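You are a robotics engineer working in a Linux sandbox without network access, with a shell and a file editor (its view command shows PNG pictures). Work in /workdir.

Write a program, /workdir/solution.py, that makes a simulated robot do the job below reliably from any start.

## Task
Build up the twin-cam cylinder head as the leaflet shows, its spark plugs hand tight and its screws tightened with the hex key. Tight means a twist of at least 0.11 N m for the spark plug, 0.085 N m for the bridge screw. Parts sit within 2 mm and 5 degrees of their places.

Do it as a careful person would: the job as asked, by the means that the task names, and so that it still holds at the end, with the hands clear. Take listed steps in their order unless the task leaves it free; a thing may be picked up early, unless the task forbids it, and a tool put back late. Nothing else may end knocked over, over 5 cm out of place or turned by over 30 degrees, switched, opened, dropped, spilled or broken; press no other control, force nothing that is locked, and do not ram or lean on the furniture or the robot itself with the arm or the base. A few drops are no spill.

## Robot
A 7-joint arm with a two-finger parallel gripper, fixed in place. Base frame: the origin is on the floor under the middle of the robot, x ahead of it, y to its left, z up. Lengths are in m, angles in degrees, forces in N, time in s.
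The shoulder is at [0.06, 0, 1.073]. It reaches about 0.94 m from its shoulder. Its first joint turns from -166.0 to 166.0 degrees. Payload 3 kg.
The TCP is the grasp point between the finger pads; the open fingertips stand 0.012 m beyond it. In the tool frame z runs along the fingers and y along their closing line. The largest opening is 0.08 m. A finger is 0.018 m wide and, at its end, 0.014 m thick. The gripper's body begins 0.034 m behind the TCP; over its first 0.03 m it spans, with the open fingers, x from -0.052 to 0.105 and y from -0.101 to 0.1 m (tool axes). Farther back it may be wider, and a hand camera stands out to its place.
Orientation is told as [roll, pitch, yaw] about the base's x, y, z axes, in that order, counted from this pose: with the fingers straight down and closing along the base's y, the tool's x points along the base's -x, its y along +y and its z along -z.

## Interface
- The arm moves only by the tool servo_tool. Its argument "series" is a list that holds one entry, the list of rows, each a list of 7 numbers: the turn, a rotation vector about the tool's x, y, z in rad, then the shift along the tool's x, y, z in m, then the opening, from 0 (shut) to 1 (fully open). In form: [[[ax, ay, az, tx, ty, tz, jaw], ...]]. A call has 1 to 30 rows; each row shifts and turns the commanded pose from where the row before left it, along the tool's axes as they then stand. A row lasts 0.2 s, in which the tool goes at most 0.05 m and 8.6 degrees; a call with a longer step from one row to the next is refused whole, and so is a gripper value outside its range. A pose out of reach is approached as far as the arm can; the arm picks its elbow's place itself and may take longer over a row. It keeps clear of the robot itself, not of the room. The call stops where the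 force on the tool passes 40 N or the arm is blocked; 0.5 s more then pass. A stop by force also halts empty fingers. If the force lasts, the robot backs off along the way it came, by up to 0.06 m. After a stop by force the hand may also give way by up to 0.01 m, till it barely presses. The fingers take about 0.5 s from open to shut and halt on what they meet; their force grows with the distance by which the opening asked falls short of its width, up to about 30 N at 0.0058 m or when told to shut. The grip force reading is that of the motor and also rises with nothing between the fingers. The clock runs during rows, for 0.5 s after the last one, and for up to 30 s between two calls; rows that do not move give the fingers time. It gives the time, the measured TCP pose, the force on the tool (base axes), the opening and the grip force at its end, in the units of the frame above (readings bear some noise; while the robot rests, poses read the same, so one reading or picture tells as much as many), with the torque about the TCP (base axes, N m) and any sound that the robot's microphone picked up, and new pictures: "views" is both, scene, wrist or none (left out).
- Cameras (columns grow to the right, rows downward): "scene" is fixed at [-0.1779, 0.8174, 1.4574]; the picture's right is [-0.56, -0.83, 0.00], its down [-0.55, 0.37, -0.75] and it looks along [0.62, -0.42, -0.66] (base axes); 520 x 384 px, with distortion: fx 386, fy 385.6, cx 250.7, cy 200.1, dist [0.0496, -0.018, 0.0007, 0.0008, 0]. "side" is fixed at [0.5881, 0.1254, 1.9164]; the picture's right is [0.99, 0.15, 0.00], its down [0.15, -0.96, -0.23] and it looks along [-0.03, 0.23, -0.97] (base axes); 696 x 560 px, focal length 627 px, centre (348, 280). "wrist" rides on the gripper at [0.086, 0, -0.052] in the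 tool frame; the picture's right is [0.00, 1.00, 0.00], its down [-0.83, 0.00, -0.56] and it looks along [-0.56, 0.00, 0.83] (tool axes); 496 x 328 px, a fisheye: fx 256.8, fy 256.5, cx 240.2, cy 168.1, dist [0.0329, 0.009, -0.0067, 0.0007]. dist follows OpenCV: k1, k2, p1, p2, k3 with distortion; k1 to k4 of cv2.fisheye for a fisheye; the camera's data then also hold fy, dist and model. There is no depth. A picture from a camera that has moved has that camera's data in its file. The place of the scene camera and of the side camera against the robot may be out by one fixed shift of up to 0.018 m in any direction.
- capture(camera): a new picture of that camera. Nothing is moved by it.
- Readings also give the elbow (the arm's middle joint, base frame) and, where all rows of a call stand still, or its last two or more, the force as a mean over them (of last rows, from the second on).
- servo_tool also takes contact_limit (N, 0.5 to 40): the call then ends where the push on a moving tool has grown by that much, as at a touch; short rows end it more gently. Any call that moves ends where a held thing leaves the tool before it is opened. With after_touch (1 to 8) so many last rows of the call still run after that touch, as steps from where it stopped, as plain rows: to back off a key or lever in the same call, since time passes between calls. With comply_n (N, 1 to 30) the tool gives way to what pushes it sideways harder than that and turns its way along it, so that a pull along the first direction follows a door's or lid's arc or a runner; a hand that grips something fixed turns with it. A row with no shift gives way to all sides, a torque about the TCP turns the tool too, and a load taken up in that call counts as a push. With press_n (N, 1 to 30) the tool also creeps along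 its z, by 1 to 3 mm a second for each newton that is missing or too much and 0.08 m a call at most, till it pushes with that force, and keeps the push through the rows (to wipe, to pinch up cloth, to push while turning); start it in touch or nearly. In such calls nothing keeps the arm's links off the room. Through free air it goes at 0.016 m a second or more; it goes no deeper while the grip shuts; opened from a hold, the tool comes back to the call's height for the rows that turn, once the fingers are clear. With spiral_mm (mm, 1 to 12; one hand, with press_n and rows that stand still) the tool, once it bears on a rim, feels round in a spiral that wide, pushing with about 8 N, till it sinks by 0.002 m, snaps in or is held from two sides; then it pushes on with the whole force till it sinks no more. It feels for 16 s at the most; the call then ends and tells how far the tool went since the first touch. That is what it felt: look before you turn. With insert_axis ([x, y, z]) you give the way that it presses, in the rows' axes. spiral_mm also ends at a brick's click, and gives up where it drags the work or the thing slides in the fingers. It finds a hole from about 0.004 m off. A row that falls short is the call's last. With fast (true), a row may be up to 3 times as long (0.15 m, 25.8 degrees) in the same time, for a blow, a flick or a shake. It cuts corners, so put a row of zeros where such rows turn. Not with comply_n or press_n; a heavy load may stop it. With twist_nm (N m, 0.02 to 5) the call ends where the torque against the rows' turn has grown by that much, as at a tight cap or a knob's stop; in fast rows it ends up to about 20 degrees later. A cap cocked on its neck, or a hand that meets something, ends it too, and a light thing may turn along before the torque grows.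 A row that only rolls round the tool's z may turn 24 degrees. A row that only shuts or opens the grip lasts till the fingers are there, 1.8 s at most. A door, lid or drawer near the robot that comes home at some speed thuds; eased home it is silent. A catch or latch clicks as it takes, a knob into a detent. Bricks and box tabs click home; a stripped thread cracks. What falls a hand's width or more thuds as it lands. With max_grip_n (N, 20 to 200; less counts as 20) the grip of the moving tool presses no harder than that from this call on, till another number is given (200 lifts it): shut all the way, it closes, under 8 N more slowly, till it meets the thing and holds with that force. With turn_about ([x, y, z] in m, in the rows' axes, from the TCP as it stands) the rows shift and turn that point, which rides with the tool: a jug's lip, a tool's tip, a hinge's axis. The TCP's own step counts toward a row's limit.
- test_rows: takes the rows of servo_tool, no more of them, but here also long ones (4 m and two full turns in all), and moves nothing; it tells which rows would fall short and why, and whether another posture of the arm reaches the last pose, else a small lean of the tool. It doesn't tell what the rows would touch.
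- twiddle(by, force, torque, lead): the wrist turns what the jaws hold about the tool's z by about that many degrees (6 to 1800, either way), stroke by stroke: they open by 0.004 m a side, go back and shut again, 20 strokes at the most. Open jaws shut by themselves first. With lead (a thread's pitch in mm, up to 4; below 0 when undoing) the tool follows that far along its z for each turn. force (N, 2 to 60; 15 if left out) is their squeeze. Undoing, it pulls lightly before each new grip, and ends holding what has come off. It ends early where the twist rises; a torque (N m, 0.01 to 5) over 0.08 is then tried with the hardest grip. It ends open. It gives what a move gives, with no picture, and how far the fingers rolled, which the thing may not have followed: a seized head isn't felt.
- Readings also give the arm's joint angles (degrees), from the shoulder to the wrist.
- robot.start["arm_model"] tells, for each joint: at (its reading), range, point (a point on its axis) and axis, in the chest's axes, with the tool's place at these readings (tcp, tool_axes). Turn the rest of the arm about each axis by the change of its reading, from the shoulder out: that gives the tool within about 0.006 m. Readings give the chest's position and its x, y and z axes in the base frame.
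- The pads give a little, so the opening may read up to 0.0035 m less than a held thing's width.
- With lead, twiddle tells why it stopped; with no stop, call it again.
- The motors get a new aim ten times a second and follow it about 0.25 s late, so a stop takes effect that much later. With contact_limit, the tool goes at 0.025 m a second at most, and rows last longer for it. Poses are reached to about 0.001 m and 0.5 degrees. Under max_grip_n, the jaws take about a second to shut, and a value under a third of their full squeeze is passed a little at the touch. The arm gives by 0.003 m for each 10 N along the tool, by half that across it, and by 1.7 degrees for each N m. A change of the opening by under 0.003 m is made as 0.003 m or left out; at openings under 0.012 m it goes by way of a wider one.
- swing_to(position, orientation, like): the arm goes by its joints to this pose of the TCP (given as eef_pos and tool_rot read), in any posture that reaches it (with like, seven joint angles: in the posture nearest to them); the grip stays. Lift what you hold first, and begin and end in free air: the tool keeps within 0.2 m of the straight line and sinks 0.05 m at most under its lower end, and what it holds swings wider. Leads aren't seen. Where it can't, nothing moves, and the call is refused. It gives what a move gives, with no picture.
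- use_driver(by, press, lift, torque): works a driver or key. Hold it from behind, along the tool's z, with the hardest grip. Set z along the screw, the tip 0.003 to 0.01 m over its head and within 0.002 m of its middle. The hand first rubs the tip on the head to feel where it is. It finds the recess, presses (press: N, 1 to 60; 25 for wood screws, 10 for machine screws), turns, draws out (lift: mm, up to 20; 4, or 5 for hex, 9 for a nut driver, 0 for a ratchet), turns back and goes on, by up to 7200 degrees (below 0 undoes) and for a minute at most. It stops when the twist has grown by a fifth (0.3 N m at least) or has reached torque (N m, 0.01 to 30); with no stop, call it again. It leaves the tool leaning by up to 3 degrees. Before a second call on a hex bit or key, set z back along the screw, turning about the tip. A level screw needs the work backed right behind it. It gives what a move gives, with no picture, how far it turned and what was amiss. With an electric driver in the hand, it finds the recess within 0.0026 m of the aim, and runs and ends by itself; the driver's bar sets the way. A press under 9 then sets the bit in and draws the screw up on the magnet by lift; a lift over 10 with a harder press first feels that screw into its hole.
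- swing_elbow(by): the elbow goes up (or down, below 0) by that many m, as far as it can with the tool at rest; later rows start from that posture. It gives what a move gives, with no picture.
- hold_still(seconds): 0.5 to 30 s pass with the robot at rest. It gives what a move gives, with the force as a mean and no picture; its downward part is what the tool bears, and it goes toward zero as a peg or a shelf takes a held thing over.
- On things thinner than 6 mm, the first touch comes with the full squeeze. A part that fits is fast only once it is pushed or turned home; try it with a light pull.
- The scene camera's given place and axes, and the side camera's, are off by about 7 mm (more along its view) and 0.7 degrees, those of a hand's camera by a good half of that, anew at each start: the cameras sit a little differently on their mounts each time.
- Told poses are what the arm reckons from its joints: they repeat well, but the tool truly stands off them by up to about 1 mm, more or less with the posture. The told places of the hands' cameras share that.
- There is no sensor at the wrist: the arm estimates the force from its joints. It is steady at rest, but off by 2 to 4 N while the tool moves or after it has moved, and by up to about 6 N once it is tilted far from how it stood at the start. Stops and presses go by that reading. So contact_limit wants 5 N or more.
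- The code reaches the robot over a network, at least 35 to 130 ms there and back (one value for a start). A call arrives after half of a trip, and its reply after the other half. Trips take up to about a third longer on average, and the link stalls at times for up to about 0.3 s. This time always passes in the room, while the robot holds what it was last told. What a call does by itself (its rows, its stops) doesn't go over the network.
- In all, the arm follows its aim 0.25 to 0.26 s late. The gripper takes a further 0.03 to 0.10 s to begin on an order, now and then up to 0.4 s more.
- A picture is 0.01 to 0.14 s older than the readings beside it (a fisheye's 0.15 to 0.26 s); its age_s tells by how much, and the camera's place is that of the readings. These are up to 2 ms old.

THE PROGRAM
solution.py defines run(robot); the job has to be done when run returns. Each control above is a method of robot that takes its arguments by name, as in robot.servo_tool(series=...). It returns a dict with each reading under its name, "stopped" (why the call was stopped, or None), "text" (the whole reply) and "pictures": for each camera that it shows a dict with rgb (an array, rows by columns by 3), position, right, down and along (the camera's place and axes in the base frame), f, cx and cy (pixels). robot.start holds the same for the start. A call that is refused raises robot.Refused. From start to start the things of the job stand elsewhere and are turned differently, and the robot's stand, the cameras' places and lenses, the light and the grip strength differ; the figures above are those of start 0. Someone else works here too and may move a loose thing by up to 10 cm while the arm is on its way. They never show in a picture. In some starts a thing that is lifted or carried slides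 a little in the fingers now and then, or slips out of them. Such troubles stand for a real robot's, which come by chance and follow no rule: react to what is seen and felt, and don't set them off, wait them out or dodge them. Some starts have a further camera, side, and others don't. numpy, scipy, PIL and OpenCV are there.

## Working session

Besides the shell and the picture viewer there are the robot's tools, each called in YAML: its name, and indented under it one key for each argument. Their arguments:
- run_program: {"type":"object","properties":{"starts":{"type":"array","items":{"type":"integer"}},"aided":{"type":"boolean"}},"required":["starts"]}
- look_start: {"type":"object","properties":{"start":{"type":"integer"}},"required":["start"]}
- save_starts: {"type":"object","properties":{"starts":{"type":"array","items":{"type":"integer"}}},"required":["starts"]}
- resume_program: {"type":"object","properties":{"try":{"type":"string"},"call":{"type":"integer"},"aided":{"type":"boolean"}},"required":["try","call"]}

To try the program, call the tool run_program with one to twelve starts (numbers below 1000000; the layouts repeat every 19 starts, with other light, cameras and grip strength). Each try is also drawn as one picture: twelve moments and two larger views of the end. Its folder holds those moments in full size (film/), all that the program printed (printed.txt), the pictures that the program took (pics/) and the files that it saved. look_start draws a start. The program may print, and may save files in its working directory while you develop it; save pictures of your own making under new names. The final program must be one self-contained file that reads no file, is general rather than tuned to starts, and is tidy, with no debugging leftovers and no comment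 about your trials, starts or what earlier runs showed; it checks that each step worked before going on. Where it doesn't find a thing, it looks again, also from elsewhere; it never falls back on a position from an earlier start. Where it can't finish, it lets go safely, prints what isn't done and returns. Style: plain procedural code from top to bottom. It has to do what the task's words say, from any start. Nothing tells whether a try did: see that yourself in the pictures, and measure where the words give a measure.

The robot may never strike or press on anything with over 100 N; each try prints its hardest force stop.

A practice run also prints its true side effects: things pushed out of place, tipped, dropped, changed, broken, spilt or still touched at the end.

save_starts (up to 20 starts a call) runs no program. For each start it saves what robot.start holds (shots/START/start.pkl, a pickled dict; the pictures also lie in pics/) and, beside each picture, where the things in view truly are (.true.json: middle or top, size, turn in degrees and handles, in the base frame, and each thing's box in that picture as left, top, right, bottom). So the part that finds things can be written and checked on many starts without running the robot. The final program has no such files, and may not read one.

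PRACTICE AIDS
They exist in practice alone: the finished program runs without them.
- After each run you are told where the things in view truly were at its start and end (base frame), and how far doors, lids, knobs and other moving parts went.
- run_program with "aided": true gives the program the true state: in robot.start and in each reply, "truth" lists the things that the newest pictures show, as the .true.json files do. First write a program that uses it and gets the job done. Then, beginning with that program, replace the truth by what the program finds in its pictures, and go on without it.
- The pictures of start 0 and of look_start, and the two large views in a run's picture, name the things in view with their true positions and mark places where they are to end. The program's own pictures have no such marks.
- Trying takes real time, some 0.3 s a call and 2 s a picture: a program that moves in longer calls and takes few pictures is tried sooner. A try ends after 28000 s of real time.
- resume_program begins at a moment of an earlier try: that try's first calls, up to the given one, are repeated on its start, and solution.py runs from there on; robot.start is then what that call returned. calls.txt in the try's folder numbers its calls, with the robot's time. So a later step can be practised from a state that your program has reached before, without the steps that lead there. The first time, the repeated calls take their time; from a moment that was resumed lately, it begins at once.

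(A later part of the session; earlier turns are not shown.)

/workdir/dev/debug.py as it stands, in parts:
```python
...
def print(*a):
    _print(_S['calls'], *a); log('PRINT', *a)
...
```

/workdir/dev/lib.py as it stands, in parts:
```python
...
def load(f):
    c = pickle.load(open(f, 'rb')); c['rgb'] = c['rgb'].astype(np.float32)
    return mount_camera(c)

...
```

```bash
cd /workdir; cat src/40_head* src/45_find*; cat dev/debug.py; cat dev/lg; cat dev/lib.py dev/mk.py dev/ed.py
```

```text
# ---------------------------------------------------------------- the head and the hand's camera
# The head's frame: the origin is in the middle of its deck, x runs along the camshafts, away from
# their gears, and y toward the inlet side.

DECK = 0.082            # the deck's height over the bench
WALL = 0.0225           # the height of the bearing walls, and of the camshafts' axes, over the deck
WALL_X, CAM_Y, SCREW_Y, DOWEL_Y, PLUG_X = 0.088, 0.043, 0.064, 0.019, 0.042
BORE_X = (-0.0595, -0.0245, 0.0245, 0.0595)


def head_marks():
    marks = [ring_marks(np.array([x, side * CAM_Y, -0.0007]), r, LIGHTER, 24)
             for x in BORE_X for side, r in ((1, 0.0154), (-1, 0.0134))]
    for side in (-1, 1):
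        marks.append(ring_marks(np.array([side * PLUG_X, 0, -0.0007]), 0.0072, LIGHTER, 24))
        marks.append(rectangle_marks(np.array([0, side * 0.0625, 0]), 0.0065, 0.0052,
                                     unit([1, 0.4, 0] if side > 0 else [0, 0.7, 0.7]), 0.002))
        marks += [ring_marks(np.array([side * WALL_X, y, WALL - 0.0003]), 0.003, LIGHTER, 12) for y in (-SCREW_Y, SCREW_Y)]
    return np.vstack(marks)


def pad_marks(opening):
    """Where the dark pads meet the white fingers, in the tool's frame."""
    marks = []
    for side in (-1, 1):
        y = side * (opening / 2 + PAD[0])
        marks.append(line_marks((0.009, y, -0.004), (0.009, y, 0.007), side * LIGHTER, 10))
        y = side * (opening / 2 + PAD[1])
        marks.append(line_marks((-0.007, y, PAD[2]), (0.008, y, PAD[2]), side * LIGHTER, 10))
        y = side * opening / 2
        marks.append(line_marks((0.009, y + side * 0.001, PAD[3]), (0.009, y + side * 0.008, PAD[3]), -side * LIGHTER, 6))
    return np.vstack(marks)


PAD = [0.0092, 0.0085, -0.0058, 0.0091]


def mount_camera(cam):
    """Put a picture of the hand's camera in its true place, and mask out the hand."""
    cam['tool'] = cam['told'] @ inverse(room['told mount'])
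    cam['pose'] = cam['tool'] @ room['mount']
    clear = np.zeros(cam['rgb'].shape[:2], np.uint8)
    clear[4:-4, 4:-4] = 1
    half = cam['opening'] / 2
    for side in (-1, 1):
        for lump in ([(-0.0005, -0.006), (-0.0005, 0.012), (0.015, 0.012), (0.016, -0.006)],
                     [(0.008, -0.006), (0.016, -0.006), (0.028, -0.022), (0.028, -0.04), (0, -0.04), (0.008, -0.02)]):
            points = [(x, side * (half + y), z) for y, z in lump for x in (-0.0095, 0.0095)]
            cv2.fillConvexPoly(clear, cv2.convexHull(project(cam, apply(cam['tool'], points)).astype(np.int32)), 0)
    rim = [(-0.02, y, -0.033) for y in np.linspace(-0.11, 0.11, 23)] + [(0.03, y, -0.033) for y in (0.11, 0, -0.11)]
    cv2.fillPoly(clear, [project(cam, apply(cam['tool'], rim)).astype(np.int32)], 0)
    cam['clear'] = cv2.erode(clear, np.ones((3, 3), np.uint8)).astype(np.float32)
    return cam


def look():
    """A picture from the hand's camera, with the arm at rest. Empty fingers are opened, and a load is masked out."""
    rows = 2
    if not arm['load'] and arm['jaw'] < 1 and headroom(relief(0.004), arm['pose'][None], fingers(0.08))[0] > 0.002:
        arm['jaw'], rows = 1.0, 4
    cam = camera(send(still(rows), views='wrist')['pictures']['wrist'])
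    cam.update(told=cam['pose'], opening=arm['opening'], reading=arm['pose'])
    mount_camera(cam)
    if arm['load']:
        cam['clear'][covered(cam, arm['load']['kind'], cam['tool'] @ arm['held'], 4)] = 0
    return cam


def spot_green_plate(cam):
    """Where a picture shows the head's green base plate, or None."""
    r, g, b = cv2.GaussianBlur(cam['rgb'], (0, 0), 0.8).transpose(2, 0, 1)
    pixels = np.argwhere((g > 1.25 * r) & (g > 1.1 * b) & (g > 20))[:, ::-1]
    points = on_level(cam, pixels, room['bench'] + 0.005)
    points = points[(radius(points) < 1.0) & (radius(points) > 0.25), :2]
    if len(points) < 60:
        return None
    points = points[np.linalg.norm(points - np.median(points, 0), axis=1) < 0.25]
    return np.array([*cv2.minEnclosingCircle(points.astype(np.float32))[0], room['bench'] + DECK]) if len(points) > 50 else None


def match_deck(cam, guess):
    """The head's rough pose from the pattern of its bores, and how well that pattern matches."""
    patch = grid(0.074, 0.07, 0.002)
    pattern = np.ones(patch.shape[:2], np.float32)
    for x, y, r, shade in ([(x, CAM_Y, 0.0155, 0.5) for x in BORE_X] + [(x, -CAM_Y, 0.0135, 0.5) for x in BORE_X]
                           + [(x, 0, 0.007, 0.1) for x in (-PLUG_X, PLUG_X)]):
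        pattern[np.linalg.norm(patch - [x, y, 0], axis=2) < r] = shade
    pattern, grey, best = cv2.GaussianBlur(pattern, (0, 0), 1), cam['rgb'].min(2), (0, None)
    for yaw in range(0, 180, 2):
        area = apply(shift(guess) @ turn(Z, yaw), grid(0.2, 0.2, 0.002))
        match = cv2.matchTemplate(sample(grey, project(cam, area)), pattern, cv2.TM_CCOEFF_NORMED)
        row, column = np.unravel_index(match.argmax(), match.shape)
        if match[row, column] > best[0]:
            best = match[row, column], shift(area[row + len(patch) // 2, column + len(patch[0]) // 2]) @ turn(Z, yaw)
    if best[1] is None:
        return best
    label = grid(0.006, 0.006, 0.002)
    inlet, exhaust = (sample(cam['rgb'], project(cam, apply(best[1], label + [0, y, 0]))).mean((0, 1)) for y in (0.0625, -0.0625))
    return best[0], best[1] @ turn(Z, 0 if (exhaust - inlet) @ WARMER > 0 else 180)


def calibrate(cams):
    """Find the camera's true mount and the head's pose together, from the bores and the finger pads in all pictures."""
    marks = head_marks()
    mounts = np.array([inverse(cam['reading']) @ cam['told'] for cam in cams])
    room['told mount'] = frame(Rotation.from_matrix(mounts[:, :3, :3]).mean().as_matrix(), mounts[:, :3, 3].mean(0))
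    for first in (True, False, False):
        seen, shares = [], []
        for cam in map(mount_camera, cams):
            pads, whole = pad_marks(cam['opening']), dict(cam, clear=np.ones_like(cam['clear']))
            for view, outline, pose, slack in ((cam, marks, room['head'], (0.01, 0.01, 0.01, 1, 1, 2)),
                                               (whole, pads, cam['tool'], (0.008, 0.008, 0.008, 0.1, 0.1, 0.5))):
                if first:
                    middle = apply(pose, outline[:, :3].mean(0))
                    way = rays(view, project(view, middle) + best_shift(view, outline, pose, 32))
                    eye = cam['pose'][:3, 3]
                    pose = shift(eye + way * np.linalg.norm(middle - eye) - middle) @ pose
                pose, share = fit_pose([view], lambda eye: outline, pose, slack, (9, 6, 4, 2.5, 2) if first else (3, 2))
                pixels, across, _, found = find_edges(view, outline, pose, 2)
                if share > 0.4:
                    seen.append((cam, outline is pads, outline[found, :3], pixels[found], across[found]))
                shares.append(share)

        def misses(x):
            mount, head = room['mount'] @ nudge(x), room['head'] @ nudge([*x[6:9], 0, 0, x[9]])
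            parts = [((project(dict(cam, pose=cam['tool'] @ mount), apply(cam['tool'] if on_hand else head, points)) - pixels)
                      * across).sum(1) * (1.5 if on_hand else 1) for cam, on_hand, points, pixels, across in seen]
            return np.concatenate(parts + [x * 50])

        x = least_squares(misses, np.zeros(10), loss='soft_l1', f_scale=0.7, x_scale=0.001).x
        room['mount'], room['head'] = room['mount'] @ nudge(x), room['head'] @ nudge([*x[6:9], 0, 0, x[9]])
    room['bench'] = room['head'][2, 3] - DECK
    return np.median(shares) > 0.5 and np.median(np.abs(misses(np.zeros(10)))) < 0.8



def viewpoint(target, distance, spin=0.0, lean=0.0):
    """The tool pose at which the hand's camera looks at a point from this distance."""
    pose = posture(target, spin, lean)
    return shift(-pose[:3, :3] @ apply(room['mount'], distance * Z)) @ pose


def start_up(robot):
    start = robot.start
    arm.update(robot=robot, model=start['arm_model'], chest=np.array(start['chest position']),
               jaw=1.0, load=None, failed=[], aim=np.eye(4))
    take_readings(start)
    room.clear()
    things.clear()
    room['bench'] = 0.74
    room['told mount'] = room['mount'] = inverse(arm['pose']) @ camera(start['pictures']['wrist'])['pose']


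def glances():
    """Pictures that may show the head: first those of the fixed cameras, then the hand's from all round the robot."""
    for name in ('scene', 'side'):
        if name in arm['robot'].start['pictures']:
            yield camera(arm['robot'].start['pictures'][name])
    for yaw in (0, 45, 90, 135, -45, -90, -135):
        travel(viewpoint(apply(turn(Z, yaw), (0.65, 0, room['bench'])), 0.45, 0, -10), 0.3)
        yield look()


def measure_head(cam):
    """Take pictures from all round the head, and fix its pose and the camera's mount by them."""
    cams, middle = [cam], room['head'][:3, 3]
    for spin in (-100, -30, 45, 120, 195):
        travel(posture(middle + 0.1 * Z, spin), DECK + 0.1)
        cams.append(look())
    for leans in ((25, 15), (-25, -15, -5)):
        views = [viewpoint(middle, 0.2, 0, lean) for lean in leans]
        travel(views[solve_joints(views)[1].argmax()], DECK + 0.1)
        cams.append(look())
    learn_wood(cams)
    return calibrate(cams)


def find_head():
    bench, mount = room['bench'], room['mount']
    for guess in map(spot_green_plate, glances()):
        if guess is not None:
            travel(viewpoint(guess, 0.32, 0, -10), 0.21)
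            cam = look()
            score, room['head'] = match_deck(cam, guess)
            if score > 0.4 and measure_head(cam):
                things.append(dict(kind='head', pose=room['head'], fitted=True))
                return
            room.update(bench=bench, mount=mount)
            del room['head']
    raise Lost('the cylinder head is not to be found')
# ---- dev only
import pickle, base64, zlib, time, traceback
np.set_printoptions(suppress=True, linewidth=200)
_S = dict(calls=0, t=0, depth=0, truth=[], cp=0)
_log = open('log.txt', 'a')
_all = open('all.txt', 'a')
_print = print
def log(*a):
    _print('%4d %5.0f' % (_S['calls'], _S['t']), '  ' * _S['depth'], *a, file=_log, flush=True)
def print(*a):
    _print(_S['calls'], *a); log('PRINT', *a)
def save(name, obj):
    pickle.dump(obj, open(name + '.pkl', 'wb'))
def mm(v):
    return np.round(np.array(v) * 1000, 1)
def unpack(s):
    return pickle.loads(zlib.decompress(base64.b64decode(s)))
def bare():
    memo = {id(t): {k: v for k, v in t.items() if k != 'mapped'} for t in things}
    a = {k: v for k, v in arm.items() if k != 'robot'}
    if a.get('load'): a['load'] = memo.get(id(a['load']))
    return a, dict(room), list(memo.values())
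def checkpoint():
    save('cp_%d' % _S['calls'], bare() + (_S['calls'],)); log('CHECKPOINT')
def restore(robot, cp):
    arm.update(cp[0], robot=robot); room.update(cp[1]); things[:] = cp[2]; _S['calls'] = cp[3]
    take_readings(robot.start)
def tail(r):
    return ' | '.join(l for l in r['text'].split('\n') if not l.startswith(('chest', 'elbow', 'joint angles', 'tool_rot', 'eef', 'wrist_f', 't:', 'truth', 'torque', 'mean force', 'gripper', 'joints allow', 'opening', 'hardest press', 'stops so far'))).replace('the force on the tool', 'force')[:200]
_call = call
def call(name, **k):
    _S['calls'] += 1
    try: r = _call(name, **k)
    except Trouble as e:
        log('REFUSED', name, e); raise
    _S['t'] = r.get('t', _S['t'])
    if 'truth' in r and r.get('pictures'): _S['truth'] = r['truth']
    _print(_S['calls'], name, '%.1f' % _S['t'], show(arm['pose']), 'rot', np.round(r.get('tool_rot', 0), 1), 'F', arm['force'], 'T', r.get('torque'), 'open %.1f' % (arm['opening'] * 1000), 'g', r.get('gripper_force'), 'J', arm['joints'].round().astype(int), {a: b for a, b in k.items() if a != 'series'}, len(k['series'][0]) if 'series' in k else '', tail(r), file=_all, flush=True)
    if r.get('stopped') or name != 'servo_tool' or 'press_n' in k: log('*', name, show(arm['pose']), 'F', arm['force'], tail(r))
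    return r
def show(v):
    if isinstance(v, np.ndarray) and v.shape == (4, 4) and 'head' in room:
        h = inverse(room['head']) @ v
        return '<%.1f %.1f %.1f|%.2f %.2f %.2f>' % (*(h[:3, 3] * 1000), *h[:3, 2])
    if isinstance(v, dict) and 'kind' in v: return v['kind'] + show(v['pose'])
    if isinstance(v, dict) and 'use' in v: return 'grip(use %d w %.0f)' % (v['use'], v['width'] * 1000)
    if isinstance(v, dict) and 'rgb' in v: return 'cam%s' % v.get('n')
    if isinstance(v, dict): return '{' + ' '.join('%s=%s' % (k, show(x)) for k, x in v.items()) + '}'
    if isinstance(v, (list, tuple)): return '[' + ' '.join(show(x) for x in v[:4]) + ']'
    if isinstance(v, (float, np.floating)): return '%.4g' % v
    if isinstance(v, np.ndarray): return str(v.round(3)) if v.size < 4 else '..'
    return str(v)
_look = look
def look(*a):
    cam = _look(*a); cam['n'] = _S['calls']
    save('c%04d' % _S['calls'], (dict(cam, rgb=None, clear=None), bare(), _S['truth']))
    return cam
_NAME = {'plug': 'spark plug', 'inlet cam': 'inlet camshaft', 'exhaust cam': 'exhaust camshaft', 'bridge': 'bearing bridge', 'screw': 'bridge screw'}
def versus(kind, pose):
    c = [t for t in _S['truth'] if t['name'] == _NAME.get(kind, kind) or kind == 'key' == t['name'][-3:]]
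    if not c: return ''
    m = middle_of(kind, pose); t = min(c, key=lambda t: np.linalg.norm(m - t['centre']))
    return 'TRUE-me %s tilt %s me %.1f' % (mm(room['head'][:3, :3].T @ (t['centre'] - m)), t.get('tilt'), angle(pose[:3, 2], Z))
def traced(name, after=None):
    f = globals()[name]
    def g(*a, **k):
        if not after: log(name, *map(show, a))
        _S['depth'] += 1
        try: r = f(*a, **k)
        finally: _S['depth'] -= 1
        if after or r is not None: log(name, '->', show(r), after(*a) if after else '')
        return r
    globals()[name] = g
for _n in ('install fetch approach insert set_down stand_key put_aside find_again look_round take_stock drag rake press_home tighten_plug tighten_screw hold_key return_key recover wind_up').split():
    traced(_n)
traced('refit', lambda v, t, *a: show(t) + ' ' + show(v) + ' ' + versus(t['kind'], t['pose']))
traced('gauge', lambda c: show(c) + ' ' + versus(arm['load']['kind'], arm['pose'] @ arm['held']) + ' held-nominal ' + str(mm((arm['held'] - inverse(arm['grip']['pose']))[:3, 3])))
traced('lower', lambda g, *a: show(arm['pose']) + ' off ' + str(mm((arm['pose'] - g)[:3, 3])) + ' F ' + str(arm['force']))
traced('grasp', lambda t, n: show(arm['grip']) + ' n%d open %.1f' % (n, arm['opening'] * 1000))
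for _n in ('best_pick', 'plan_drag', 'plan_stroke', 'sits', 'second_look', 'find_head', 'measure_head', 'match_deck'): traced(_n, lambda *a: '')
traced('search', lambda *a: 'missing ' + str(missing()))
_forget = forget
def forget(t):
    log('forget', show(t)); _forget(t)
_add_thing = add_thing
def add_thing(cams, t):
    log('FOUND', show(t), versus(t['kind'], t['pose'])); _add_thing(cams, t)
_persist = persist
def persist(*a):
    if not arm['load'] or a[0].__name__ == 'g': checkpoint()
    return _persist(*a)
_run = run
CP = None
def run(robot):
    global start_up, prepare
    try:
        if CP:
            start_up = lambda robot: restore(robot, CP)
            if 'spread' in CP[1]: prepare = lambda: None
        _run(robot)
    except Exception:
        log(traceback.format_exc()); print(traceback.format_exc()[-400:])
    print('end t=%.0f cpu=%.0f' % (_S['t'], time.process_time()))
#!/bin/bash
# lg run from to [grep -v pattern]
awk -v a=$2 -v b=$3 '$1>=a && $1<=b' /workdir/runs/$1*/log.txt | grep -v "CHECKP\|fetch\|approach -> True\|search -> None missing \[\]\|set_down\|\* servo_tool.*stopped in row [0-9]*: \(the \)\?force${4:+\\|$4}" | sed 's/joints allow[^|]*| //; s/  */ /g; s/-\?0\.00\([ >]\)/0\1/g; s/1\.00\([ >]\)/1\1/g; s/\[0\. 0\. 1\.\]//; s/ F \[[^]]*\]//' | cut -c1-${W:-170}
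import glob, pickle, sys
import numpy as np
np.set_printoptions(suppress=True, linewidth=170)
for _f in sorted(glob.glob('/workdir/src/[0-9]*.py')):
    exec(compile(open(_f).read(), _f, 'exec'))

def load_old(f):
    c = pickle.load(open(f, 'rb')); cam = camera(c)
    cam.update(told=cam['pose'], opening=0.08, reading=frame(c['R'], c['tcp']))
    return cam

def draw(cam, items, scale=3, crop=None):
    im = cv2.resize(np.clip(cam['rgb'], 0, 255).astype(np.uint8)[:, :, ::-1], None, fx=scale, fy=scale, interpolation=cv2.INTER_CUBIC)
    allp = []
    for pts, col in items:
        px = project(cam, pts); allp.append(px)
        for p in px:
            cv2.circle(im, tuple(np.round((p + 0.5) * scale - 0.5).astype(int)), 0 if scale < 3 else 1, col, -1)
    if crop:
        m = np.vstack(allp); c = ((m.min(0) + m.max(0)) / 2 * scale).astype(int)
        im = np.pad(im, ((crop[1], crop[1]), (crop[0], crop[0]), (0, 0)))
        c = np.clip(c, 0, [496 * scale, 328 * scale]).astype(int)
        im = im[c[1] + crop[1] // 2:c[1] + crop[1] // 2 + crop[1], c[0] + crop[0] // 2:c[0] + crop[0] // 2 + crop[0]]
    return np.ascontiguousarray(im[::-1, ::-1])

def sheet(ims, cols, out='/tmp/a.png'):
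    H = max(i.shape[0] for i in ims); W = max(i.shape[1] for i in ims)
    o = np.zeros((H * ((len(ims) + cols - 1) // cols), W * cols, 3), np.uint8)
    for k, i in enumerate(ims):
        o[(k // cols) * H:(k // cols) * H + i.shape[0], (k % cols) * W:(k % cols) * W + i.shape[1]] = i
    cv2.imwrite(out, o)

def label(im, s):
    cv2.putText(im, s, (3, 13), cv2.FONT_HERSHEY_SIMPLEX, 0.45, (0, 255, 255), 1); return im

def load(f):
    c = pickle.load(open(f, 'rb')); c['rgb'] = c['rgb'].astype(np.float32)
    return mount_camera(c)

def overlay(cam, shape, pose, scale=3, crop=None, col=(0, 255, 0)):
    m = outline_of(shape, apply(inverse(pose), cam['pose'][:3, 3]))
    return draw(cam, [(apply(pose, m[:, :3]), col)], scale, crop)

def fit_dims(cams, build, dims, pose, axes_free=(1,1,1,1,1,1), n=4, reach=(4,3,2,2)):
    """optimise pose + dims; build(dims)->shape"""
    dims = np.array(dims, float)
    for rc in reach:
        shape = build(dims); seen = []
        for cam in cams:
            eye = apply(inverse(pose), cam['pose'][:3, 3])
            m = outline_of(shape, eye)
            px, ac, _, f = find_edges(cam, m, pose, rc)
            E = np.vstack([p['edges'] for p in shape])
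            # derivative of mark position wrt dims through nearest point on the perturbed outline
            D = []
            for k in range(len(dims)):
                d2 = dims.copy(); d2[k] += 0.3
                m2 = outline_of(build(d2), eye)
                dist = np.linalg.norm(m[:, None, :3] - m2[None, :, :3], axis=2) + 0.01 * (1 - np.abs(m[:, 3:6] @ m2[:, 3:6].T))
                j = dist.argmin(1); v = m2[j, :3] - m[:, :3]; v -= m[:, 3:6] * (v * m[:, 3:6]).sum(1, keepdims=True)
                v[np.linalg.norm(v, axis=1) > 0.0007] = 0
                D.append(v / 0.3)
            seen.append((cam, m[f, :3], px[f], ac[f], np.array(D)[:, f] if len(dims) else np.zeros((0, f.sum(), 3))))
        fr = np.array(axes_free, float)
        def res(x):
            P = pose @ nudge(x[:6] * fr)
            return np.concatenate([((project(c, apply(P, p + np.einsum('k,kni->ni', x[6:] * 1000, D))) - q) * a).sum(1) for c, p, q, a, D in seen] + [x * 30])
        r = least_squares(res, np.zeros(6 + len(dims)), loss='soft_l1', f_scale=0.5, x_scale=0.001)
        pose = pose @ nudge(r.x[:6] * fr); dims += r.x[6:] * 1000
    return pose, dims, np.median(np.abs(r.fun))

def state(run, n):
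    """the picture of call n of a run, with the program's state then"""
    d = glob.glob('/workdir/runs/%s*' % run)[0]
    cam, (a, r, t), truth = pickle.load(open(d + '/c%04d.pkl' % n, 'rb'))
    arm.update(a); room.clear(); room.update(r); things[:] = t
    f = sorted(glob.glob(d + '/pics/*_wrist.png'), key=lambda s: int(s.split('/')[-1].split('_')[0]))
    cs = sorted(glob.glob(d + '/c[0-9]*.pkl')); f = [f[cs.index(d + '/c%04d.pkl' % n) - len(cs)]]
    cam['rgb'] = cv2.imread(f[0])[:, :, ::-1].astype(np.float32); cam['truth'] = truth
    return mount_camera(cam)
import sys, glob, pickle, base64, zlib, re
src = ''.join(open(f).read() for f in sorted(glob.glob('/workdir/src/[0-9]*.py')))
if len(sys.argv) > 1:
    src += '\n' + open('/workdir/dev/debug.py').read()
    for f in sys.argv[1:]:
        e = open(f).read()
        e = re.sub(r'LOAD\((.*?)\)', lambda m: 'unpack(%r)' % base64.b64encode(zlib.compress(open(m.group(1).strip('\'"'), 'rb').read())).decode(), e)
        src += '\n' + e
compile(src, 'solution.py', 'exec')
open('/workdir/solution.py', 'w').write(src.rstrip('\n') + '\n')
print(src.count('\n'), 'lines')
def sub(f,a,b,n=1):
    import glob
    f=glob.glob('/workdir/src/'+f+'*')[0]
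    s=open(f).read(); assert s.count(a)>=1,(f,a)
    assert n==0 or s.count(a)==1,('many',f,a)
    open(f,'w').write(s.replace(a,b))
def cut(f,a,b,new=''):
    """replace from a up to (not including) b; b None = end"""
    import glob
    f=glob.glob('/workdir/src/'+f+'*')[0]
    s=open(f).read(); i=s.index(a); j=len(s) if b is None else s.index(b,i+1)
    open(f,'w').write(s[:i]+new+s[j:])
```

```bash
cd /workdir; ls runs | tail -20; for s in 0 2 14 22 23 24 25 26 27 28 30 31; do echo "== $s"; grep -n "cam<\|cam ->\|slid" runs/027_start$s/log.txt | grep "gauge\|grasp\|PRINT" | cut -c1-200 | head -0; awk '/install (inlet|exhaust) cam/{f=1} /install bridge/{f=0} f' runs/027_start$s/log.txt | grep "install\|gauge\|grasp\|PRINT" | sed 's/  */ /g' | cut -c1-170 | head -14; done
```

```text
021_start43
022_start0
023_start0
024_start0
025_start14
026_start14
026_start20
026_start29
027_start0
027_start14
027_start2
027_start22
027_start23
027_start24
027_start25
027_start26
027_start27
027_start28
027_start30
027_start31
== 0
 304 874 install inlet cam <0.0 43.0 22.5|0.00 0.00 1.00> 0 0.011
 310 887 grasp -> None grip(use 0 w 18) n1 open 17.6
 313 893 gauge -> 0 cam313 TRUE-me [-0.9 -0.1 -0.6] tilt 0 me 0.3 held-nominal [0.1 0. 0.2]
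 319 903 install exhaust cam <0.0 -43.0 22.5|0.00 0.00 1.00> 0 0.011
 325 916 grasp -> None grip(use 0 w 18) n3 open 17.6
 328 923 gauge -> 0 cam328 TRUE-me [-1.8 0.3 -1.3] tilt 1 me 0.4 held-nominal [-0.2 0. -0.1]
== 2
 589 1645 install inlet cam <0.0 43.0 22.5|0.00 0.00 1.00> 0 0.011
 595 1659 grasp -> None grip(use 0 w 18) n1 open 17.6
 597 1661 PRINT Trying again: the inlet cam has slipped out of the fingers
 610 1699 grasp -> None grip(use 0 w 18) n416 open 17.6
 613 1706 gauge -> 0.007652 cam613 TRUE-me [ 1.3 -0.2 0.1] tilt 13 me 9.2 held-nominal [-1.3 -0. -1.1]
 613 1706 PRINT Trying again: the inlet cam has slid in the fingers
 631 1764 grasp -> None grip(use 0 w 18) n0 open 17.6
 634 1772 gauge -> 0 cam634 TRUE-me [ 0.6 0.4 -0.1] tilt 1 me 0.2 held-nominal [-0. 0. -0.2]
 639 1781 install exhaust cam <0.0 -43.0 22.5|0.00 0.00 1.00> 0 0.011
 645 1797 grasp -> None grip(use 0 w 18) n1 open 17.6
 648 1803 gauge -> 0 cam648 TRUE-me [-0.3 -0.3 -0.1] tilt 1 me 0.3 held-nominal [1. 0. 0.5]
== 14
 319 900 install inlet cam <0.0 43.0 22.5|0.00 0.00 1.00> 0 0.011
 325 914 grasp -> None grip(use 0 w 18) n1 open 17.4
 328 919 gauge -> 0 cam328 TRUE-me [ 0.1 -0. -0.3] tilt 1 me 0.4 held-nominal [-0.5 0. -0.4]
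 336 932 install exhaust cam <0.0 -43.0 22.5|0.00 0.00 1.00> 0 0.011
 342 945 grasp -> None grip(use 0 w 18) n5 open 17.0
 345 951 gauge -> 0 cam345 TRUE-me [-0.2 -0.1 -0.2] tilt 1 me 0.2 held-nominal [0. 0. 0.1]
== 22
 322 953 install inlet cam <0.0 43.0 22.5|0.00 0.00 1.00> 0 0.011
 328 968 grasp -> None grip(use 1 w 61) n1463 open 60.6
 348 1022 grasp -> None grip(use 1 w 61) n1459 open 60.9
 368 1077 grasp -> None grip(use 1 w 61) n1459 open 60.9
 388 1133 grasp -> None grip(use 1 w 61) n1459 open 60.9
 406 1184 grasp -> None grip(use 1 w 61) n1459 open 60.9
 424 1237 grasp -> None grip(use 1 w 61) n1459 open 60.9
 442 1288 grasp -> None grip(use 1 w 61) n1459 open 60.9
 460 1340 grasp -> None grip(use 1 w 61) n1459 open 60.9
 478 1391 grasp -> None grip(use 1 w 61) n1459 open 60.9
 496 1442 grasp -> None grip(use 1 w 61) n1459 open 60.9
 514 1494 grasp -> None grip(use 1 w 61) n1459 open 60.9
 532 1546 grasp -> None grip(use 0 w 18) n0 open 17.4
 535 1554 gauge -> 0 cam535 TRUE-me [-1.4 -1. -0.4] tilt 2 me 0.4 held-nominal [0.6 0. 0.6]
== 23
== 24
 345 1010 install inlet cam <0.0 43.0 22.5|0.00 0.00 1.00> 0 0.011
 351 1024 grasp -> None grip(use 0 w 18) n1 open 17.5
 354 1029 gauge -> 0 cam354 TRUE-me [-0.1 0.2 -1. ] tilt 0 me 0.4 held-nominal [-0. 0. -0.3]
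 361 1040 install exhaust cam <0.0 -43.0 22.5|0.00 0.00 1.00> 0 0.011
 367 1054 grasp -> None grip(use 0 w 18) n7 open 17.2
 370 1059 gauge -> 0 cam370 TRUE-me [-0.2 0.6 -0.8] tilt 1 me 0.3 held-nominal [-0.6 0. -0.8]
== 25
 303 888 install inlet cam <0.0 43.0 22.5|0.00 0.00 1.00> 0 0.011
 339 994 grasp -> None grip(use 1 w 18) n601 open 17.3
 357 1045 grasp -> None grip(use 1 w 61) n1458 open 60.8
 375 1096 grasp -> None grip(use 0 w 18) n1 open 17.6
 378 1102 gauge -> 0.008899 cam378 TRUE-me [ 1.3 0.1 -0.1] tilt 18 me 9.7 held-nominal [0.2 0.2 0.4]
 378 1102 PRINT Trying again: the inlet cam has slid in the fingers
 396 1153 grasp -> None grip(use 0 w 18) n116 open 17.3
 399 1159 gauge -> 0.005363 cam399 TRUE-me [ 0.4 -0.6 -0.4] tilt 10 me 9.0 held-nominal [ 1.8 -0.1 0.2]
 399 1159 PRINT Trying again: the inlet cam has slid in the fingers
 415 1204 grasp -> None grip(use 0 w 18) n122 open 17.5
 418 1213 gauge -> 0.006153 cam418 TRUE-me [ 0.7 0.7 -0.5] tilt 14 me 10.8 held-nominal [ 0.6 -0. -0.7]
 418 1213 PRINT Trying again: the inlet cam has slid in the fingers
 434 1257 PRINT Trying again: it found no way there; nothing moved
 440 1272 grasp -> None grip(use 0 w 18) n2 open 17.5
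== 26
== 27
 314 925 install inlet cam <-0.0 43.0 22.5|0.00 0.00 1.00> 0 0.011
 320 941 grasp -> None grip(use 0 w 18) n168 open 17.5
 342 1000 grasp -> None grip(use 0 w 18) n154 open 17.1
 359 1046 grasp -> None grip(use 0 w 18) n56 open 17.1
 384 1119 grasp -> None grip(use 1 w 61) n1462 open 60.9
 483 1361 PRINT Stopped: no inlet cam is to be found
 484 1378 PRINT Not done: inlet cam, 1 not fitted and 0 not known to be tight
 484 1378 PRINT Not done: exhaust cam, 1 not fitted and 0 not known to be tight
 484 1378 PRINT Not done: bridge, 2 not fitted and 0 not known to be tight
 484 1378 PRINT Not done: screw, 4 not fitted and 0 not known to be tight
 484 1378 PRINT Not done: the key is not known to be back in its stand
 484 1378 PRINT end t=1378 cpu=160
== 28
 340 994 install inlet cam <0.0 43.0 22.5|0.00 0.00 1.00> 0 0.011
 348 1015 grasp -> None grip(use 1 w 74) n19 open 74.2
 351 1020 gauge -> 0.00137 cam351 held-nominal [ 0.7 -0.3 -0.4]
 373 1069 grasp -> None grip(use 0 w 16) n1 open 17.0
 397 1152 gauge -> 0.0007956 cam397 held-nominal [ 0.8 0.1 -1.1]
 418 1196 grasp -> None grip(use 1 w 61) n1468 open 60.8
 438 1249 grasp -> None grip(use 0 w 18) n169 open 17.3
 455 1296 grasp -> None grip(use 0 w 18) n155 open 17.3
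 473 1340 grasp -> None grip(use 0 w 18) n173 open 17.6
 491 1383 grasp -> None grip(use 0 w 18) n167 open 17.3
 510 1430 grasp -> None grip(use 0 w 18) n161 open 17.6
 527 1473 grasp -> None grip(use 0 w 18) n173 open 17.6
 544 1514 grasp -> None grip(use 0 w 18) n167 open 17.3
 563 1561 grasp -> None grip(use 0 w 18) n157 open 17.3
== 30
 314 926 install inlet cam <-0.0 43.0 22.5|0.00 0.00 1.00> 0 0.011
 320 938 grasp -> None grip(use 0 w 18) n1 open 17.5
 323 944 gauge -> 0 cam323 TRUE-me [ 0.2 -0.6 -0.5] tilt 2 me 0.6 held-nominal [-0.1 0. -0.5]
 331 957 install exhaust cam <-0.0 -43.0 22.5|0.00 0.00 1.00> 0 0.011
 337 970 grasp -> None grip(use 0 w 18) n1 open 17.5
 340 975 gauge -> 0 cam340 TRUE-me [-0.2 -0.7 -1.4] tilt 1 me 0.1 held-nominal [-0.2 0. -0.7]
== 31
 314 928 install inlet cam <0.0 43.0 22.5|0.00 0.00 1.00> 0 0.011
 320 941 grasp -> None grip(use 0 w 18) n1 open 17.6
 323 947 gauge -> 0 cam323 TRUE-me [-0.3 0.2 -4.3] tilt 21 me 0.6 held-nominal [0.1 0. 0.5]
 347 1013 grasp -> None grip(use 0 w 18) n119 open 17.5
 349 1015 PRINT Trying again: the arm did not get there: None
 369 1076 grasp -> None grip(use 0 w 18) n0 open 17.6
 371 1081 PRINT Trying again: the inlet cam has slipped out of the fingers
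 470 1328 PRINT Stopped: no inlet cam is to be found
 471 1342 PRINT Not done: inlet cam, 1 not fitted and 0 not known to be tight
 471 1342 PRINT Not done: exhaust cam, 1 not fitted and 0 not known to be tight
 471 1342 PRINT Not done: bridge, 2 not fitted and 0 not known to be tight
 471 1342 PRINT Not done: screw, 4 not fitted and 0 not known to be tight
 471 1342 PRINT Not done: the key is not known to be back in its stand
 471 1342 PRINT end t=1342 cpu=155
```

```bash
cd /workdir; p(){ awk -v a=$2 -v b=$3 '$1>=a && $1<=b' runs/027_start$1/all.txt | sed 's/  */ /g; s/servo_tool//; s/J \[[^]]*\]//' | cut -c1-210; echo; }; p 25 374 378; p 25 439 443; p 31 319 323; p 30 319 323; p 30 336 340; p 0 309 313
```

```text
374  1094.6 <-277.7 -128.3 -63.5|-0.08 -0.16 -0.98> rot [ 9.5 -4.3 134.7] F [-0.5 -0.4 -1.7] T [0.15, 0.02, -0.07] open 24.1 g 0.0  {'contact_limit': 6} 14 
375  1095.9 <-277.5 -128.5 -63.6|-0.08 -0.17 -0.98> rot [ 9.9 -4.6 134.5] F [-1.5 -1. -1.4] T [-0.05, -0.07, -0.23] open 17.6 g 34.9  {} 3 
376  1096.9 <-277.5 -128.7 -38.4|-0.07 -0.17 -0.98> rot [ 9.9 -3.9 134.7] F [-0.2 0.3 -7.9] T [-0.06, 0.04, -0.17] open 17.6 g 34.6  {} 2 
377  1100.8 <-0.9 42.4 59.4|-0.00 0.00 -1.00> rot [ -0.1 -0.2 134.8] F [-1.1 -0.7 -7.5] T [0.12, -0.19, 0.06] open 17.3 g 35.3  {} 15 
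378  1101.8 <-1.3 42.4 59.7|-0.01 0.00 -1.00> rot [ -0.1 -0.3 134.8] F [-1.1 -0.5 -7.5] T [0.11, -0.19, 0.06] open 17.3 g 34.9  {'views': 'wrist'} 2 

439  1270.3 <-287.5 -155.0 -64.0|0.07 0.05 -1.00> rot [ -3.1 4.3 135.7] F [-0.5 -0.5 -2.1] T [0.15, 0.02, -0.02] open 24.1 g 0.0  {'contact_limit': 6} 14 
440  1271.7 <-287.6 -155.0 -64.1|0.07 0.05 -1.00> rot [ -3. 4.3 135.7] F [-0.6 -0.9 -2.2] T [0.18, 0.07, -0.02] open 17.5 g 35.0  {} 3 
441  1272.6 <-286.7 -155.4 -39.8|0.07 0.06 -1.00> rot [ -3.3 4. 135.6] F [-0.3 -1.2 -7.6] T [0.39, 0.06, -0.05] open 17.3 g 34.9  {} 2 
442  1279.0 <-4.5 44.4 63.3|0.00 0.11 -0.99> rot [ 6.1 -0.2 -44.2] F [-0.2 0.6 -7.6] T [-0.08, -0.17, -0.12] open 17.3 g 35.4  {} 28 
443  1279.9 <-4.4 44.2 62.3|0.00 0.11 -0.99> rot [ 6.3 -0.2 -44.7] F [-0.8 0.3 -7.8] T [0.0, -0.25, -0.15] open 17.3 g 35.4  {'views': 'wrist'} 2 

319  939.8 <-267.3 -28.9 -46.1|0.00 0.01 -1.00> rot [ -0.6 0.1 128. ] F [-0.4 0.4 2.7] T [-0.13, 0.07, 0.24] open 24.1 g 0.1  {'contact_limit': 6} 14 
320  941.2 <-267.2 -28.7 -46.1|0.00 0.01 -1.00> rot [ -0.6 0. 127.8] F [ 0.7 -0.3 2.6] T [-0.04, 0.02, 0.17] open 17.6 g 26.8  {} 3 
321  942.2 <-267.4 -29.2 -21.9|0.01 0.01 -1.00> rot [ -0.5 0.5 128. ] F [-1. -0.4 -6.5] T [-0.15, -0.21, 0.26] open 17.6 g 26.9  {} 2 
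322  945.8 <-2.6 42.8 60.5|-0.01 0.00 -1.00> rot [ 0. -0.5 135. ] F [-1.2 2.3 -3.5] T [-0.24, 0.27, 0.11] open 17.4 g 26.9  {} 14 
323  946.8 <-2.6 42.8 60.5|-0.01 0.00 -1.00> rot [ 0. -0.6 135. ] F [-1.3 2.5 -3.9] T [-0.21, 0.26, 0.09] open 17.4 g 27.1  {'views': 'wrist'} 2 

319  937.2 <-272.4 -50.6 -47.3|0.00 0.04 -1.00> rot [ -2.2 -0.2 128.8] F [-0.4 0.9 2.2] T [0.16, 0.01, 0.11] open 24.8 g 0.1  {'contact_limit': 6} 14 
320  938.5 <-272.4 -50.7 -47.2|0.00 0.04 -1.00> rot [ -2.2 -0.2 128.8] F [-0.8 0.8 2. ] T [0.19, 0.05, 0.25] open 17.5 g 39.2  {} 3 
321  939.5 <-271.2 -50.6 -22.9|0.01 0.03 -1.00> rot [ -1.8 0.1 128.9] F [-1.5 0.7 -6.2] T [-0.06, -0.35, 0.0] open 17.5 g 39.1  {} 2 
322  943.0 <-2.4 44.5 60.4|-0.00 0.00 -1.00> rot [ -0.2 -0.2 134.7] F [-0.8 0.3 -4.8] T [-0.01, -0.4, 0.09] open 17.5 g 39.1  {} 14 
323  944.0 <-2.4 43.6 60.0|-0.01 0.00 -1.00> rot [ -0.2 -0.6 135.2] F [ 0.5 0.8 -5.2] T [-0.01, -0.35, 0.17] open 17.5 g 38.8  {'views': 'wrist'} 2 

336  968.2 <-263.4 28.4 -47.2|0.01 -0.01 -1.00> rot [ 0.8 0.4 129.1] F [-0.9 1.7 2.2] T [-0.11, -0.31, 0.13] open 24.3 g 0.0  {'contact_limit': 6} 14 
337  969.6 <-263.4 28.4 -47.2|0.01 -0.01 -1.00> rot [ 0.8 0.4 129. ] F [-1.4 1.7 2.2] T [-0.07, -0.3, 0.11] open 17.5 g 39.1  {} 3 
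338  970.6 <-263.6 27.9 -22.0|0.01 -0.01 -1.00> rot [ 0.8 0.5 129.1] F [-0.1 -0.2 -4.9] T [0.06, -0.23, 0.15] open 17.5 g 38.8  {} 2 
339  974.1 <-1.7 -43.3 59.3|0.01 -0.00 -1.00> rot [ 0. 0.3 134.6] F [-0.9 -0.1 -1.1] T [0.09, -0.18, 0.07] open 17.5 g 39.1  {} 14 
340  975.1 <-1.7 -43.4 58.8|0.01 -0.00 -1.00> rot [ 0.1 0.3 134.6] F [-0.6 0. -1.7] T [0.04, -0.16, 0.1] open 17.5 g 38.2  {'views': 'wrist'} 2 

309  886.1 <-314.0 -8.0 -46.1|0.00 0.01 -1.00> rot [ -0.6 0.3 140.6] F [ 1.2 -0.4 1.3] T [0.08, 0.07, 0.04] open 24.9 g 0.1  {'contact_limit': 6} 14 
310  887.4 <-314.0 -8.1 -46.1|0.00 0.01 -1.00> rot [ -0.6 0.3 140.6] F [ 0.7 -0.6 1.4] T [0.04, 0.06, 0.05] open 17.6 g 29.7  {} 3 
311  888.4 <-314.1 -8.6 -21.5|0.01 0.01 -1.00> rot [ -0.5 0.6 140.6] F [ 0. 0.3 -7.1] T [0.02, -0.22, -0.11] open 17.6 g 29.9  {} 2 
312  892.1 <-1.7 42.9 61.0|-0.00 0.01 -1.00> rot [ -0.3 -0.1 134.8] F [ 0.6 1.1 -4.9] T [0.0, -0.06, -0.07] open 17.6 g 30.6  {} 15 
313  893.1 <-1.7 42.7 60.5|-0.00 0.00 -1.00> rot [ -0.2 -0.1 134.8] F [ 1.2 1.6 -5.6] T [-0.08, 0.01, -0.13] open 17.6 g 30.2  {'views': 'wrist'} 2 
```

```bash
cd /workdir; cat dev/v2.py dev/near.py; python3 - <<'E'
import json,glob
f=sorted(glob.glob('shots/0/pics/*side.true.json')+glob.glob('shots/0/*side*.json')+glob.glob('start0/pics/*side*.true.json'))
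print(f)
for t in json.load(open(f[0])) if f else []:
    print(t if not isinstance(t,dict) else {k:v for k,v in t.items() if k!='box'}) if 'cam' in str(t) else None
E
```

```text
# v2.py RUN n n n : pictures with overlays of known things and the load
from lib import *
import os
ims=[]
S=float(os.environ.get('S',1.5)); C=os.environ.get('C')
for n in map(int,sys.argv[2:]):
    cam=state(sys.argv[1],n); items=[]
    for t in things:
        held = arm['load'] is not None and t is arm['load']
        P=cam['tool']@arm['held'] if held else t['pose']
        if t['kind']=='head' or os.environ.get('RAW'): continue
        if angle(P[:3,3]-cam['pose'][:3,3],cam['pose'][:3,2])<60:
            m=outline_of(SHAPES[t['kind']],apply(inverse(P),cam['pose'][:3,3]))[::2]
            if len(m): items.append((apply(P,m[:,:3]),(255,0,255) if held else (0,255,0)))
    im=draw(cam,items,S)
    if C:
        x0,y0,x1,y1=[int(int(v)*S) for v in C.split(',')]; im=im[y0:y1,x0:x1].copy()
    ims.append(label(im,str(n)))
sheet(ims,int(os.environ.get('N',2)))
# near.py RUN from to x y z [n]: crops of the pictures closest to a base-frame point
from lib import *
import os
run=sys.argv[1]; a,b=map(int,sys.argv[2:4]); P=np.array(list(map(float,sys.argv[4:7]))); N=int(sys.argv[7]) if len(sys.argv)>7 else 6
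d=glob.glob('/workdir/runs/%s*'%run)[0]; L=[]
for f in sorted(glob.glob(d+'/c[0-9]*.pkl')):
    n=int(f[-8:-4])
    if a<=n<=b:
        cam=state(run,n)
        if angle(P-cam['pose'][:3,3],cam['pose'][:3,2])<55 and sample(cam['clear'],project(cam,P[None,None]))[0,0]>0.9: L.append((np.linalg.norm(P-cam['pose'][:3,3]),n,cam))
W=int(os.environ.get('W',400))
sheet([label(draw(c,[(P[None],(0,255,0))],float(os.environ.get('S',1.2))/dist,(W,W)),'%d %.2f'%(n,dist)) for dist,n,c in sorted(L,key=lambda t:t[:2])[:N]],4)
['shots/0/pics/000_side.true.json']
```

```bash
cd /workdir; W=150 dev/lg 027_start31 323 372 | head -50; awk -v a=323 -v b=352 '$1>=a && $1<=b' runs/027_start31/all.txt | sed 's/  */ /g; s/servo_tool//; s/J \[[^]]*\]//; s/rot \[[^]]*\]//' | cut -c1-190 | grep -v "views"
```

```text
 323 947 gauge -> 0 cam323 TRUE-me [-0.3 0.2 -4.3] tilt 21 me 0.6 held-nominal [0.1 0. 0.5]
 329 957 lower -> 0.002739 <-1.2 43.1 25.2|0 0.01 -1> off [ 0.8 -0.6 2.7]
 330 965 * servo_tool <-2.4 43.2 25.2|-0.02 -0.01 -1> the tool went since the first touch: [-0.001, 0.0008, 0.0003] | stopped in row 8: it sank and be
 333 970 refit -> 0.6266 inlet cam<-1.6 42.8 22.4|0.02 0 1> [cam333] TRUE-me [ 0.8 0.2 -0.2] tilt 15 me 1.0
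 333 970 sits -> False 
 339 987 refit -> 0.74 inlet cam<-0.6 42.9 22.7|0 -0.18 0.98> [cam335 cam337 cam339] TRUE-me [-0.2 0.1 -0.3] tilt 15 me 10.2
 339 987 refit -> 0.7626 inlet cam<-0.6 42.9 22.6|0 -0.30 0.95> [cam335 cam337 cam339] TRUE-me [-0.1 0.1 -0.2] tilt 15 me 17.5
 339 987 refit -> 0.7207 inlet cam<-0.6 42.9 22.7|0 -0.18 0.98> [cam335 cam337 cam339] TRUE-me [-0.2 0.1 -0.3] tilt 15 me 10.2
 339 987 refit -> 0.7635 inlet cam<-0.6 42.9 22.6|0 -0.30 0.95> [cam335 cam337 cam339] TRUE-me [-0.2 0.1 -0.2] tilt 15 me 17.7
 339 987 refit -> 0.6967 inlet cam<-0.6 42.9 22.7|0 -0.16 0.99> [cam335 cam337 cam339] TRUE-me [-0.1 0.1 -0.4] tilt 15 me 9.3
 339 987 refit -> 0.7618 inlet cam<-0.6 42.9 22.6|0 -0.30 0.95> [cam335 cam337 cam339] TRUE-me [-0.1 0.1 -0.2] tilt 15 me 17.6
 339 987 second_look -> False 
 339 987 best_pick -> {cost=inf} 
 339 987 best_pick -> {cost=8.438 thing=inlet cam<-0.6 42.9 22.6|0 -0.30 0.95> number=115 tool=<-2.6 42.9 22.1|0 0 -1> way=} 
 339 987 approach inlet cam<-0.6 42.9 22.6|0 -0.30 0.95> <-2.6 42.9 22.1|0 0 -1> 0.0246 
 341 1002 refit -> 0.7083 inlet cam<-1.0 43.0 22.5|0 -0.30 0.95> [cam341] TRUE-me [ 0.3 0. -0.2] tilt 15 me 17.7
 341 1002 approach -> False 
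 341 1002 best_pick -> {cost=inf} 
 341 1002 best_pick -> {cost=7.935 thing=inlet cam<-1.0 43.0 22.5|0 -0.21 0.98> number=119 tool=<-3.0 43.0 22.0|0 0.11 -0.99> way=} 
 341 1002 approach inlet cam<-1.0 43.0 22.5|0 -0.21 0.98> <-3.0 43.0 22.0|0 0.11 -0.99> 0.0246 
 343 1006 refit -> 0.6902 inlet cam<-1.2 42.8 22.6|0 -0.21 0.98> [cam343] TRUE-me [ 0.4 0.2 -0.2] tilt 15 me 12.2
 346 1012 lower -> 0.0008501 <-3.1 42.9 22.9|-0.01 0.13 -0.99> off [0. 0. 0.9]
 347 1013 grasp -> None grip(use 0 w 18) n119 open 17.5
 349 1015 PRINT Trying again: the arm did not get there: None
 349 1015 recover
 349 1015 put_aside
 353 1027 lower -> 0.01145 <236.6 -24.6 -52.4|0.07 0.11 -0.99> off [-0. 0.5 11.5]
 355 1029 find_again inlet cam<234.7 -24.6 -52.9|-0.07 0 1>
 355 1029 forget inlet cam<234.7 -24.6 -52.9|-0.07 0 1>
 355 1029 look_round [0.696 0.203 0.77 ]
 362 1052 refit -> 0.7219 inlet cam<239.7 -23.0 -63.6|-0.07 0.12 0.99> [cam362 cam357 cam359] TRUE-me [-0.5 0.2 -0. ] tilt 10 me 8.2
 362 1052 refit -> 0.7255 inlet cam<239.7 -23.0 -63.5|-0.07 0.14 0.99> [cam362 cam357 cam359] TRUE-me [-0.5 0.2 -0. ] tilt 10 me 8.9
 362 1052 FOUND inlet cam<239.7 -23.0 -63.5|-0.07 0.14 0.99> TRUE-me [-0.5 0.2 -0. ] tilt 10 me 8.9
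 362 1052 best_pick -> {cost=0.6129 thing=inlet cam<239.7 -23.0 -63.5|-0.07 0.14 0.99> number=0 tool=<241.7 -23.0 -63.9|0.07 -0.14 -0.99> way=} 
 362 1052 approach inlet cam<239.7 -23.0 -63.5|-0.07 0.14 0.99> <241.7 -23.0 -63.9|0.07 -0.14 -0.99> 0.0246 
 365 1068 refit -> 0.6471 inlet cam<239.4 -22.8 -63.5|-0.07 0.14 0.99> [cam365] TRUE-me [-0.3 -0. -0.1] tilt 10 me 8.9
 368 1074 lower -> -0.0009057 <241.3 -23.2 -64.8|0.07 -0.14 -0.99> off [-0.4 -0.1 -0.9]
 369 1076 grasp -> None grip(use 0 w 18) n0 open 17.6
 370 1076 insert <-2.0 43.0 22.0|0 0 -1> 0.011
 371 1081 * servo_tool <74.4 31.8 94.6|0.04 -0.05 -1> stopped in row 20: the held thing left the tool; the commanded pose is now the measured one
 371 1081 PRINT Trying again: the inlet cam has slipped out of the fingers
 371 1081 recover
 372 1083 find_again inlet cam<75.3 33.3 96.0|-0.04 0.05 1>
 372 1083 forget inlet cam<75.3 33.3 96.0|-0.04 0.05 1>
 372 1083 look_round [0.601 0.363 0.918]
324  948.8 <-0.1 43.0 41.3|-0.00 -0.00 -1.00>  F [ 1.7 -2.2 1. ] T [0.08, 0.22, 0.24] open 17.4 g 27.1  {} 4 
325  950.0 <-3.2 43.2 37.6|0.01 -0.00 -1.00>  F [-0.4 0.5 -5.2] T [-0.3, -0.16, 0.19] open 17.4 g 26.9  {} 3 
326  951.4 <-2.7 42.8 41.6|-0.01 0.01 -1.00>  F [-1.1 1.6 -1.6] T [0.06, 0.08, 0.12] open 17.4 g 26.7  {} 4 
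327  952.8 <-2.8 42.6 37.5|0.00 -0.00 -1.00>  F [-1.7 2.9 -3.6] T [-0.07, -0.01, 0.06] open 17.4 g 27.6  {} 4 
328  955.3 <-1.0 43.0 24.8|0.00 -0.01 -1.00>  F [-0.6 1.8 -4. ] T [-0.3, 0.06, 0.22] open 17.4 g 27.2  {'contact_limit': 6} 8 stopped in row 8: force changed by as much as was asked; the com
329  956.7 <-1.2 43.1 25.2|0.00 0.01 -1.00>  F [-0.1 0.5 -2.9] T [-0.17, 0.03, 0.12] open 17.4 g 26.8  {'contact_limit': 6} 2 stopped in row 2: force changed by as much as was asked; the com
330  964.8 <-2.4 43.2 25.2|-0.02 -0.01 -1.00>  F [-1.3 -3.5 -2.2] T [0.04, -0.02, 0.49] open 17.4 g 27.4  {'press_n': 10, 'insert_axis': [-0.0017453283627563798, 0.008726522207103673, 0.9999
331  966.4 <-2.2 43.1 25.1|-0.01 -0.01 -1.00>  F [ 0.2 -0.8 0.5] T [-0.14, 0.13, 0.2] open 24.4 g 0.0  {} 3 
332  967.7 <-2.7 43.8 64.8|-0.01 -0.00 -1.00>  F [-0.7 -0.6 -1.2] T [-0.1, -0.01, 0.1] open 24.4 g 0.0  {} 3 
334  974.3 <-10.9 30.6 147.7|0.02 0.34 -0.94>  F [-0.3 0. -0.4] T [-0.19, -0.06, 0.05] open 79.9 g 0.0  {} 16 
336  981.4 <-18.5 11.2 143.3|0.00 0.00 -1.00>  F [-0.1 0. 0.6] T [-0.03, -0.14, 0.12] open 79.9 g 0.1  {} 27 
338  986.4 <18.1 38.0 143.6|-0.00 -0.00 -1.00>  F [-1.4 -0.2 -0.2] T [-0.19, -0.17, 0.2] open 79.9 g 0.1  {} 16 
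340  1000.5 <-2.4 42.7 66.4|0.00 -0.00 -1.00>  F [ 0.2 -0.2 3.6] T [-0.21, -0.02, 0.18] open 79.9 g 0.0  {} 5 
342  1004.6 <-3.3 38.0 67.1|-0.00 0.10 -0.99>  F [-0.4 0.9 0.3] T [-0.32, -0.04, 0.05] open 79.9 g 0.0  {} 4 
344  1007.7 <-3.3 38.0 67.2|-0.00 0.10 -0.99>  F [-0.6 0.8 0.3] T [-0.31, -0.05, 0.05] open 24.5 g 0.1  {} 3 
345  1008.5 <-3.0 38.8 60.6|0.00 0.13 -0.99>  F [0.5 0. 2.3] T [-0.24, 0.18, 0.17] open 24.5 g 0.1  {} 1 
346  1011.9 <-3.1 42.9 22.9|-0.01 0.13 -0.99>  F [0.2 1.6 2.8] T [-0.26, 0.02, 0.22] open 24.5 g 0.0  {'contact_limit': 6} 14 
347  1013.3 <-3.1 42.9 23.0|-0.01 0.13 -0.99>  F [0.7 1.8 3. ] T [-0.2, 0.08, 0.25] open 17.5 g 27.1  {} 3 
348  1014.4 <-4.7 42.7 37.8|-0.01 0.12 -0.99>  F [ 0.3 5.9 -19.4] T [-0.28, -0.14, 0.33] open 17.4 g 26.9  {} 2 
349  1015.2 <-4.6 41.5 55.3|-0.01 0.13 -0.99>  F [-6.1 1.6 -6.8] T [-0.18, 0.32, 0.43] open 17.4 g 26.6  {} 1 
350  1022.8 <239.3 -27.1 -31.6|0.08 0.12 -0.99>  F [-1.2 2.1 -2.4] T [-0.36, -0.17, 0.33] open 17.2 g 26.7  {} 29 
351  1023.6 <236.2 -25.2 -34.5|0.07 0.10 -0.99>  F [ 0.2 -1.6 -1.7] T [-0.2, 0.03, 0.23] open 17.2 g 27.2  {} 1 
352  1025.7 <236.7 -25.2 -52.6|0.07 0.10 -0.99>  F [ 1.2 -1.1 -3.2] T [-0.07, 0.21, 0.31] open 17.2 g 26.8  {'contact_limit': 6} 12 stopped in row 7: force changed by as much as was asked; t
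```

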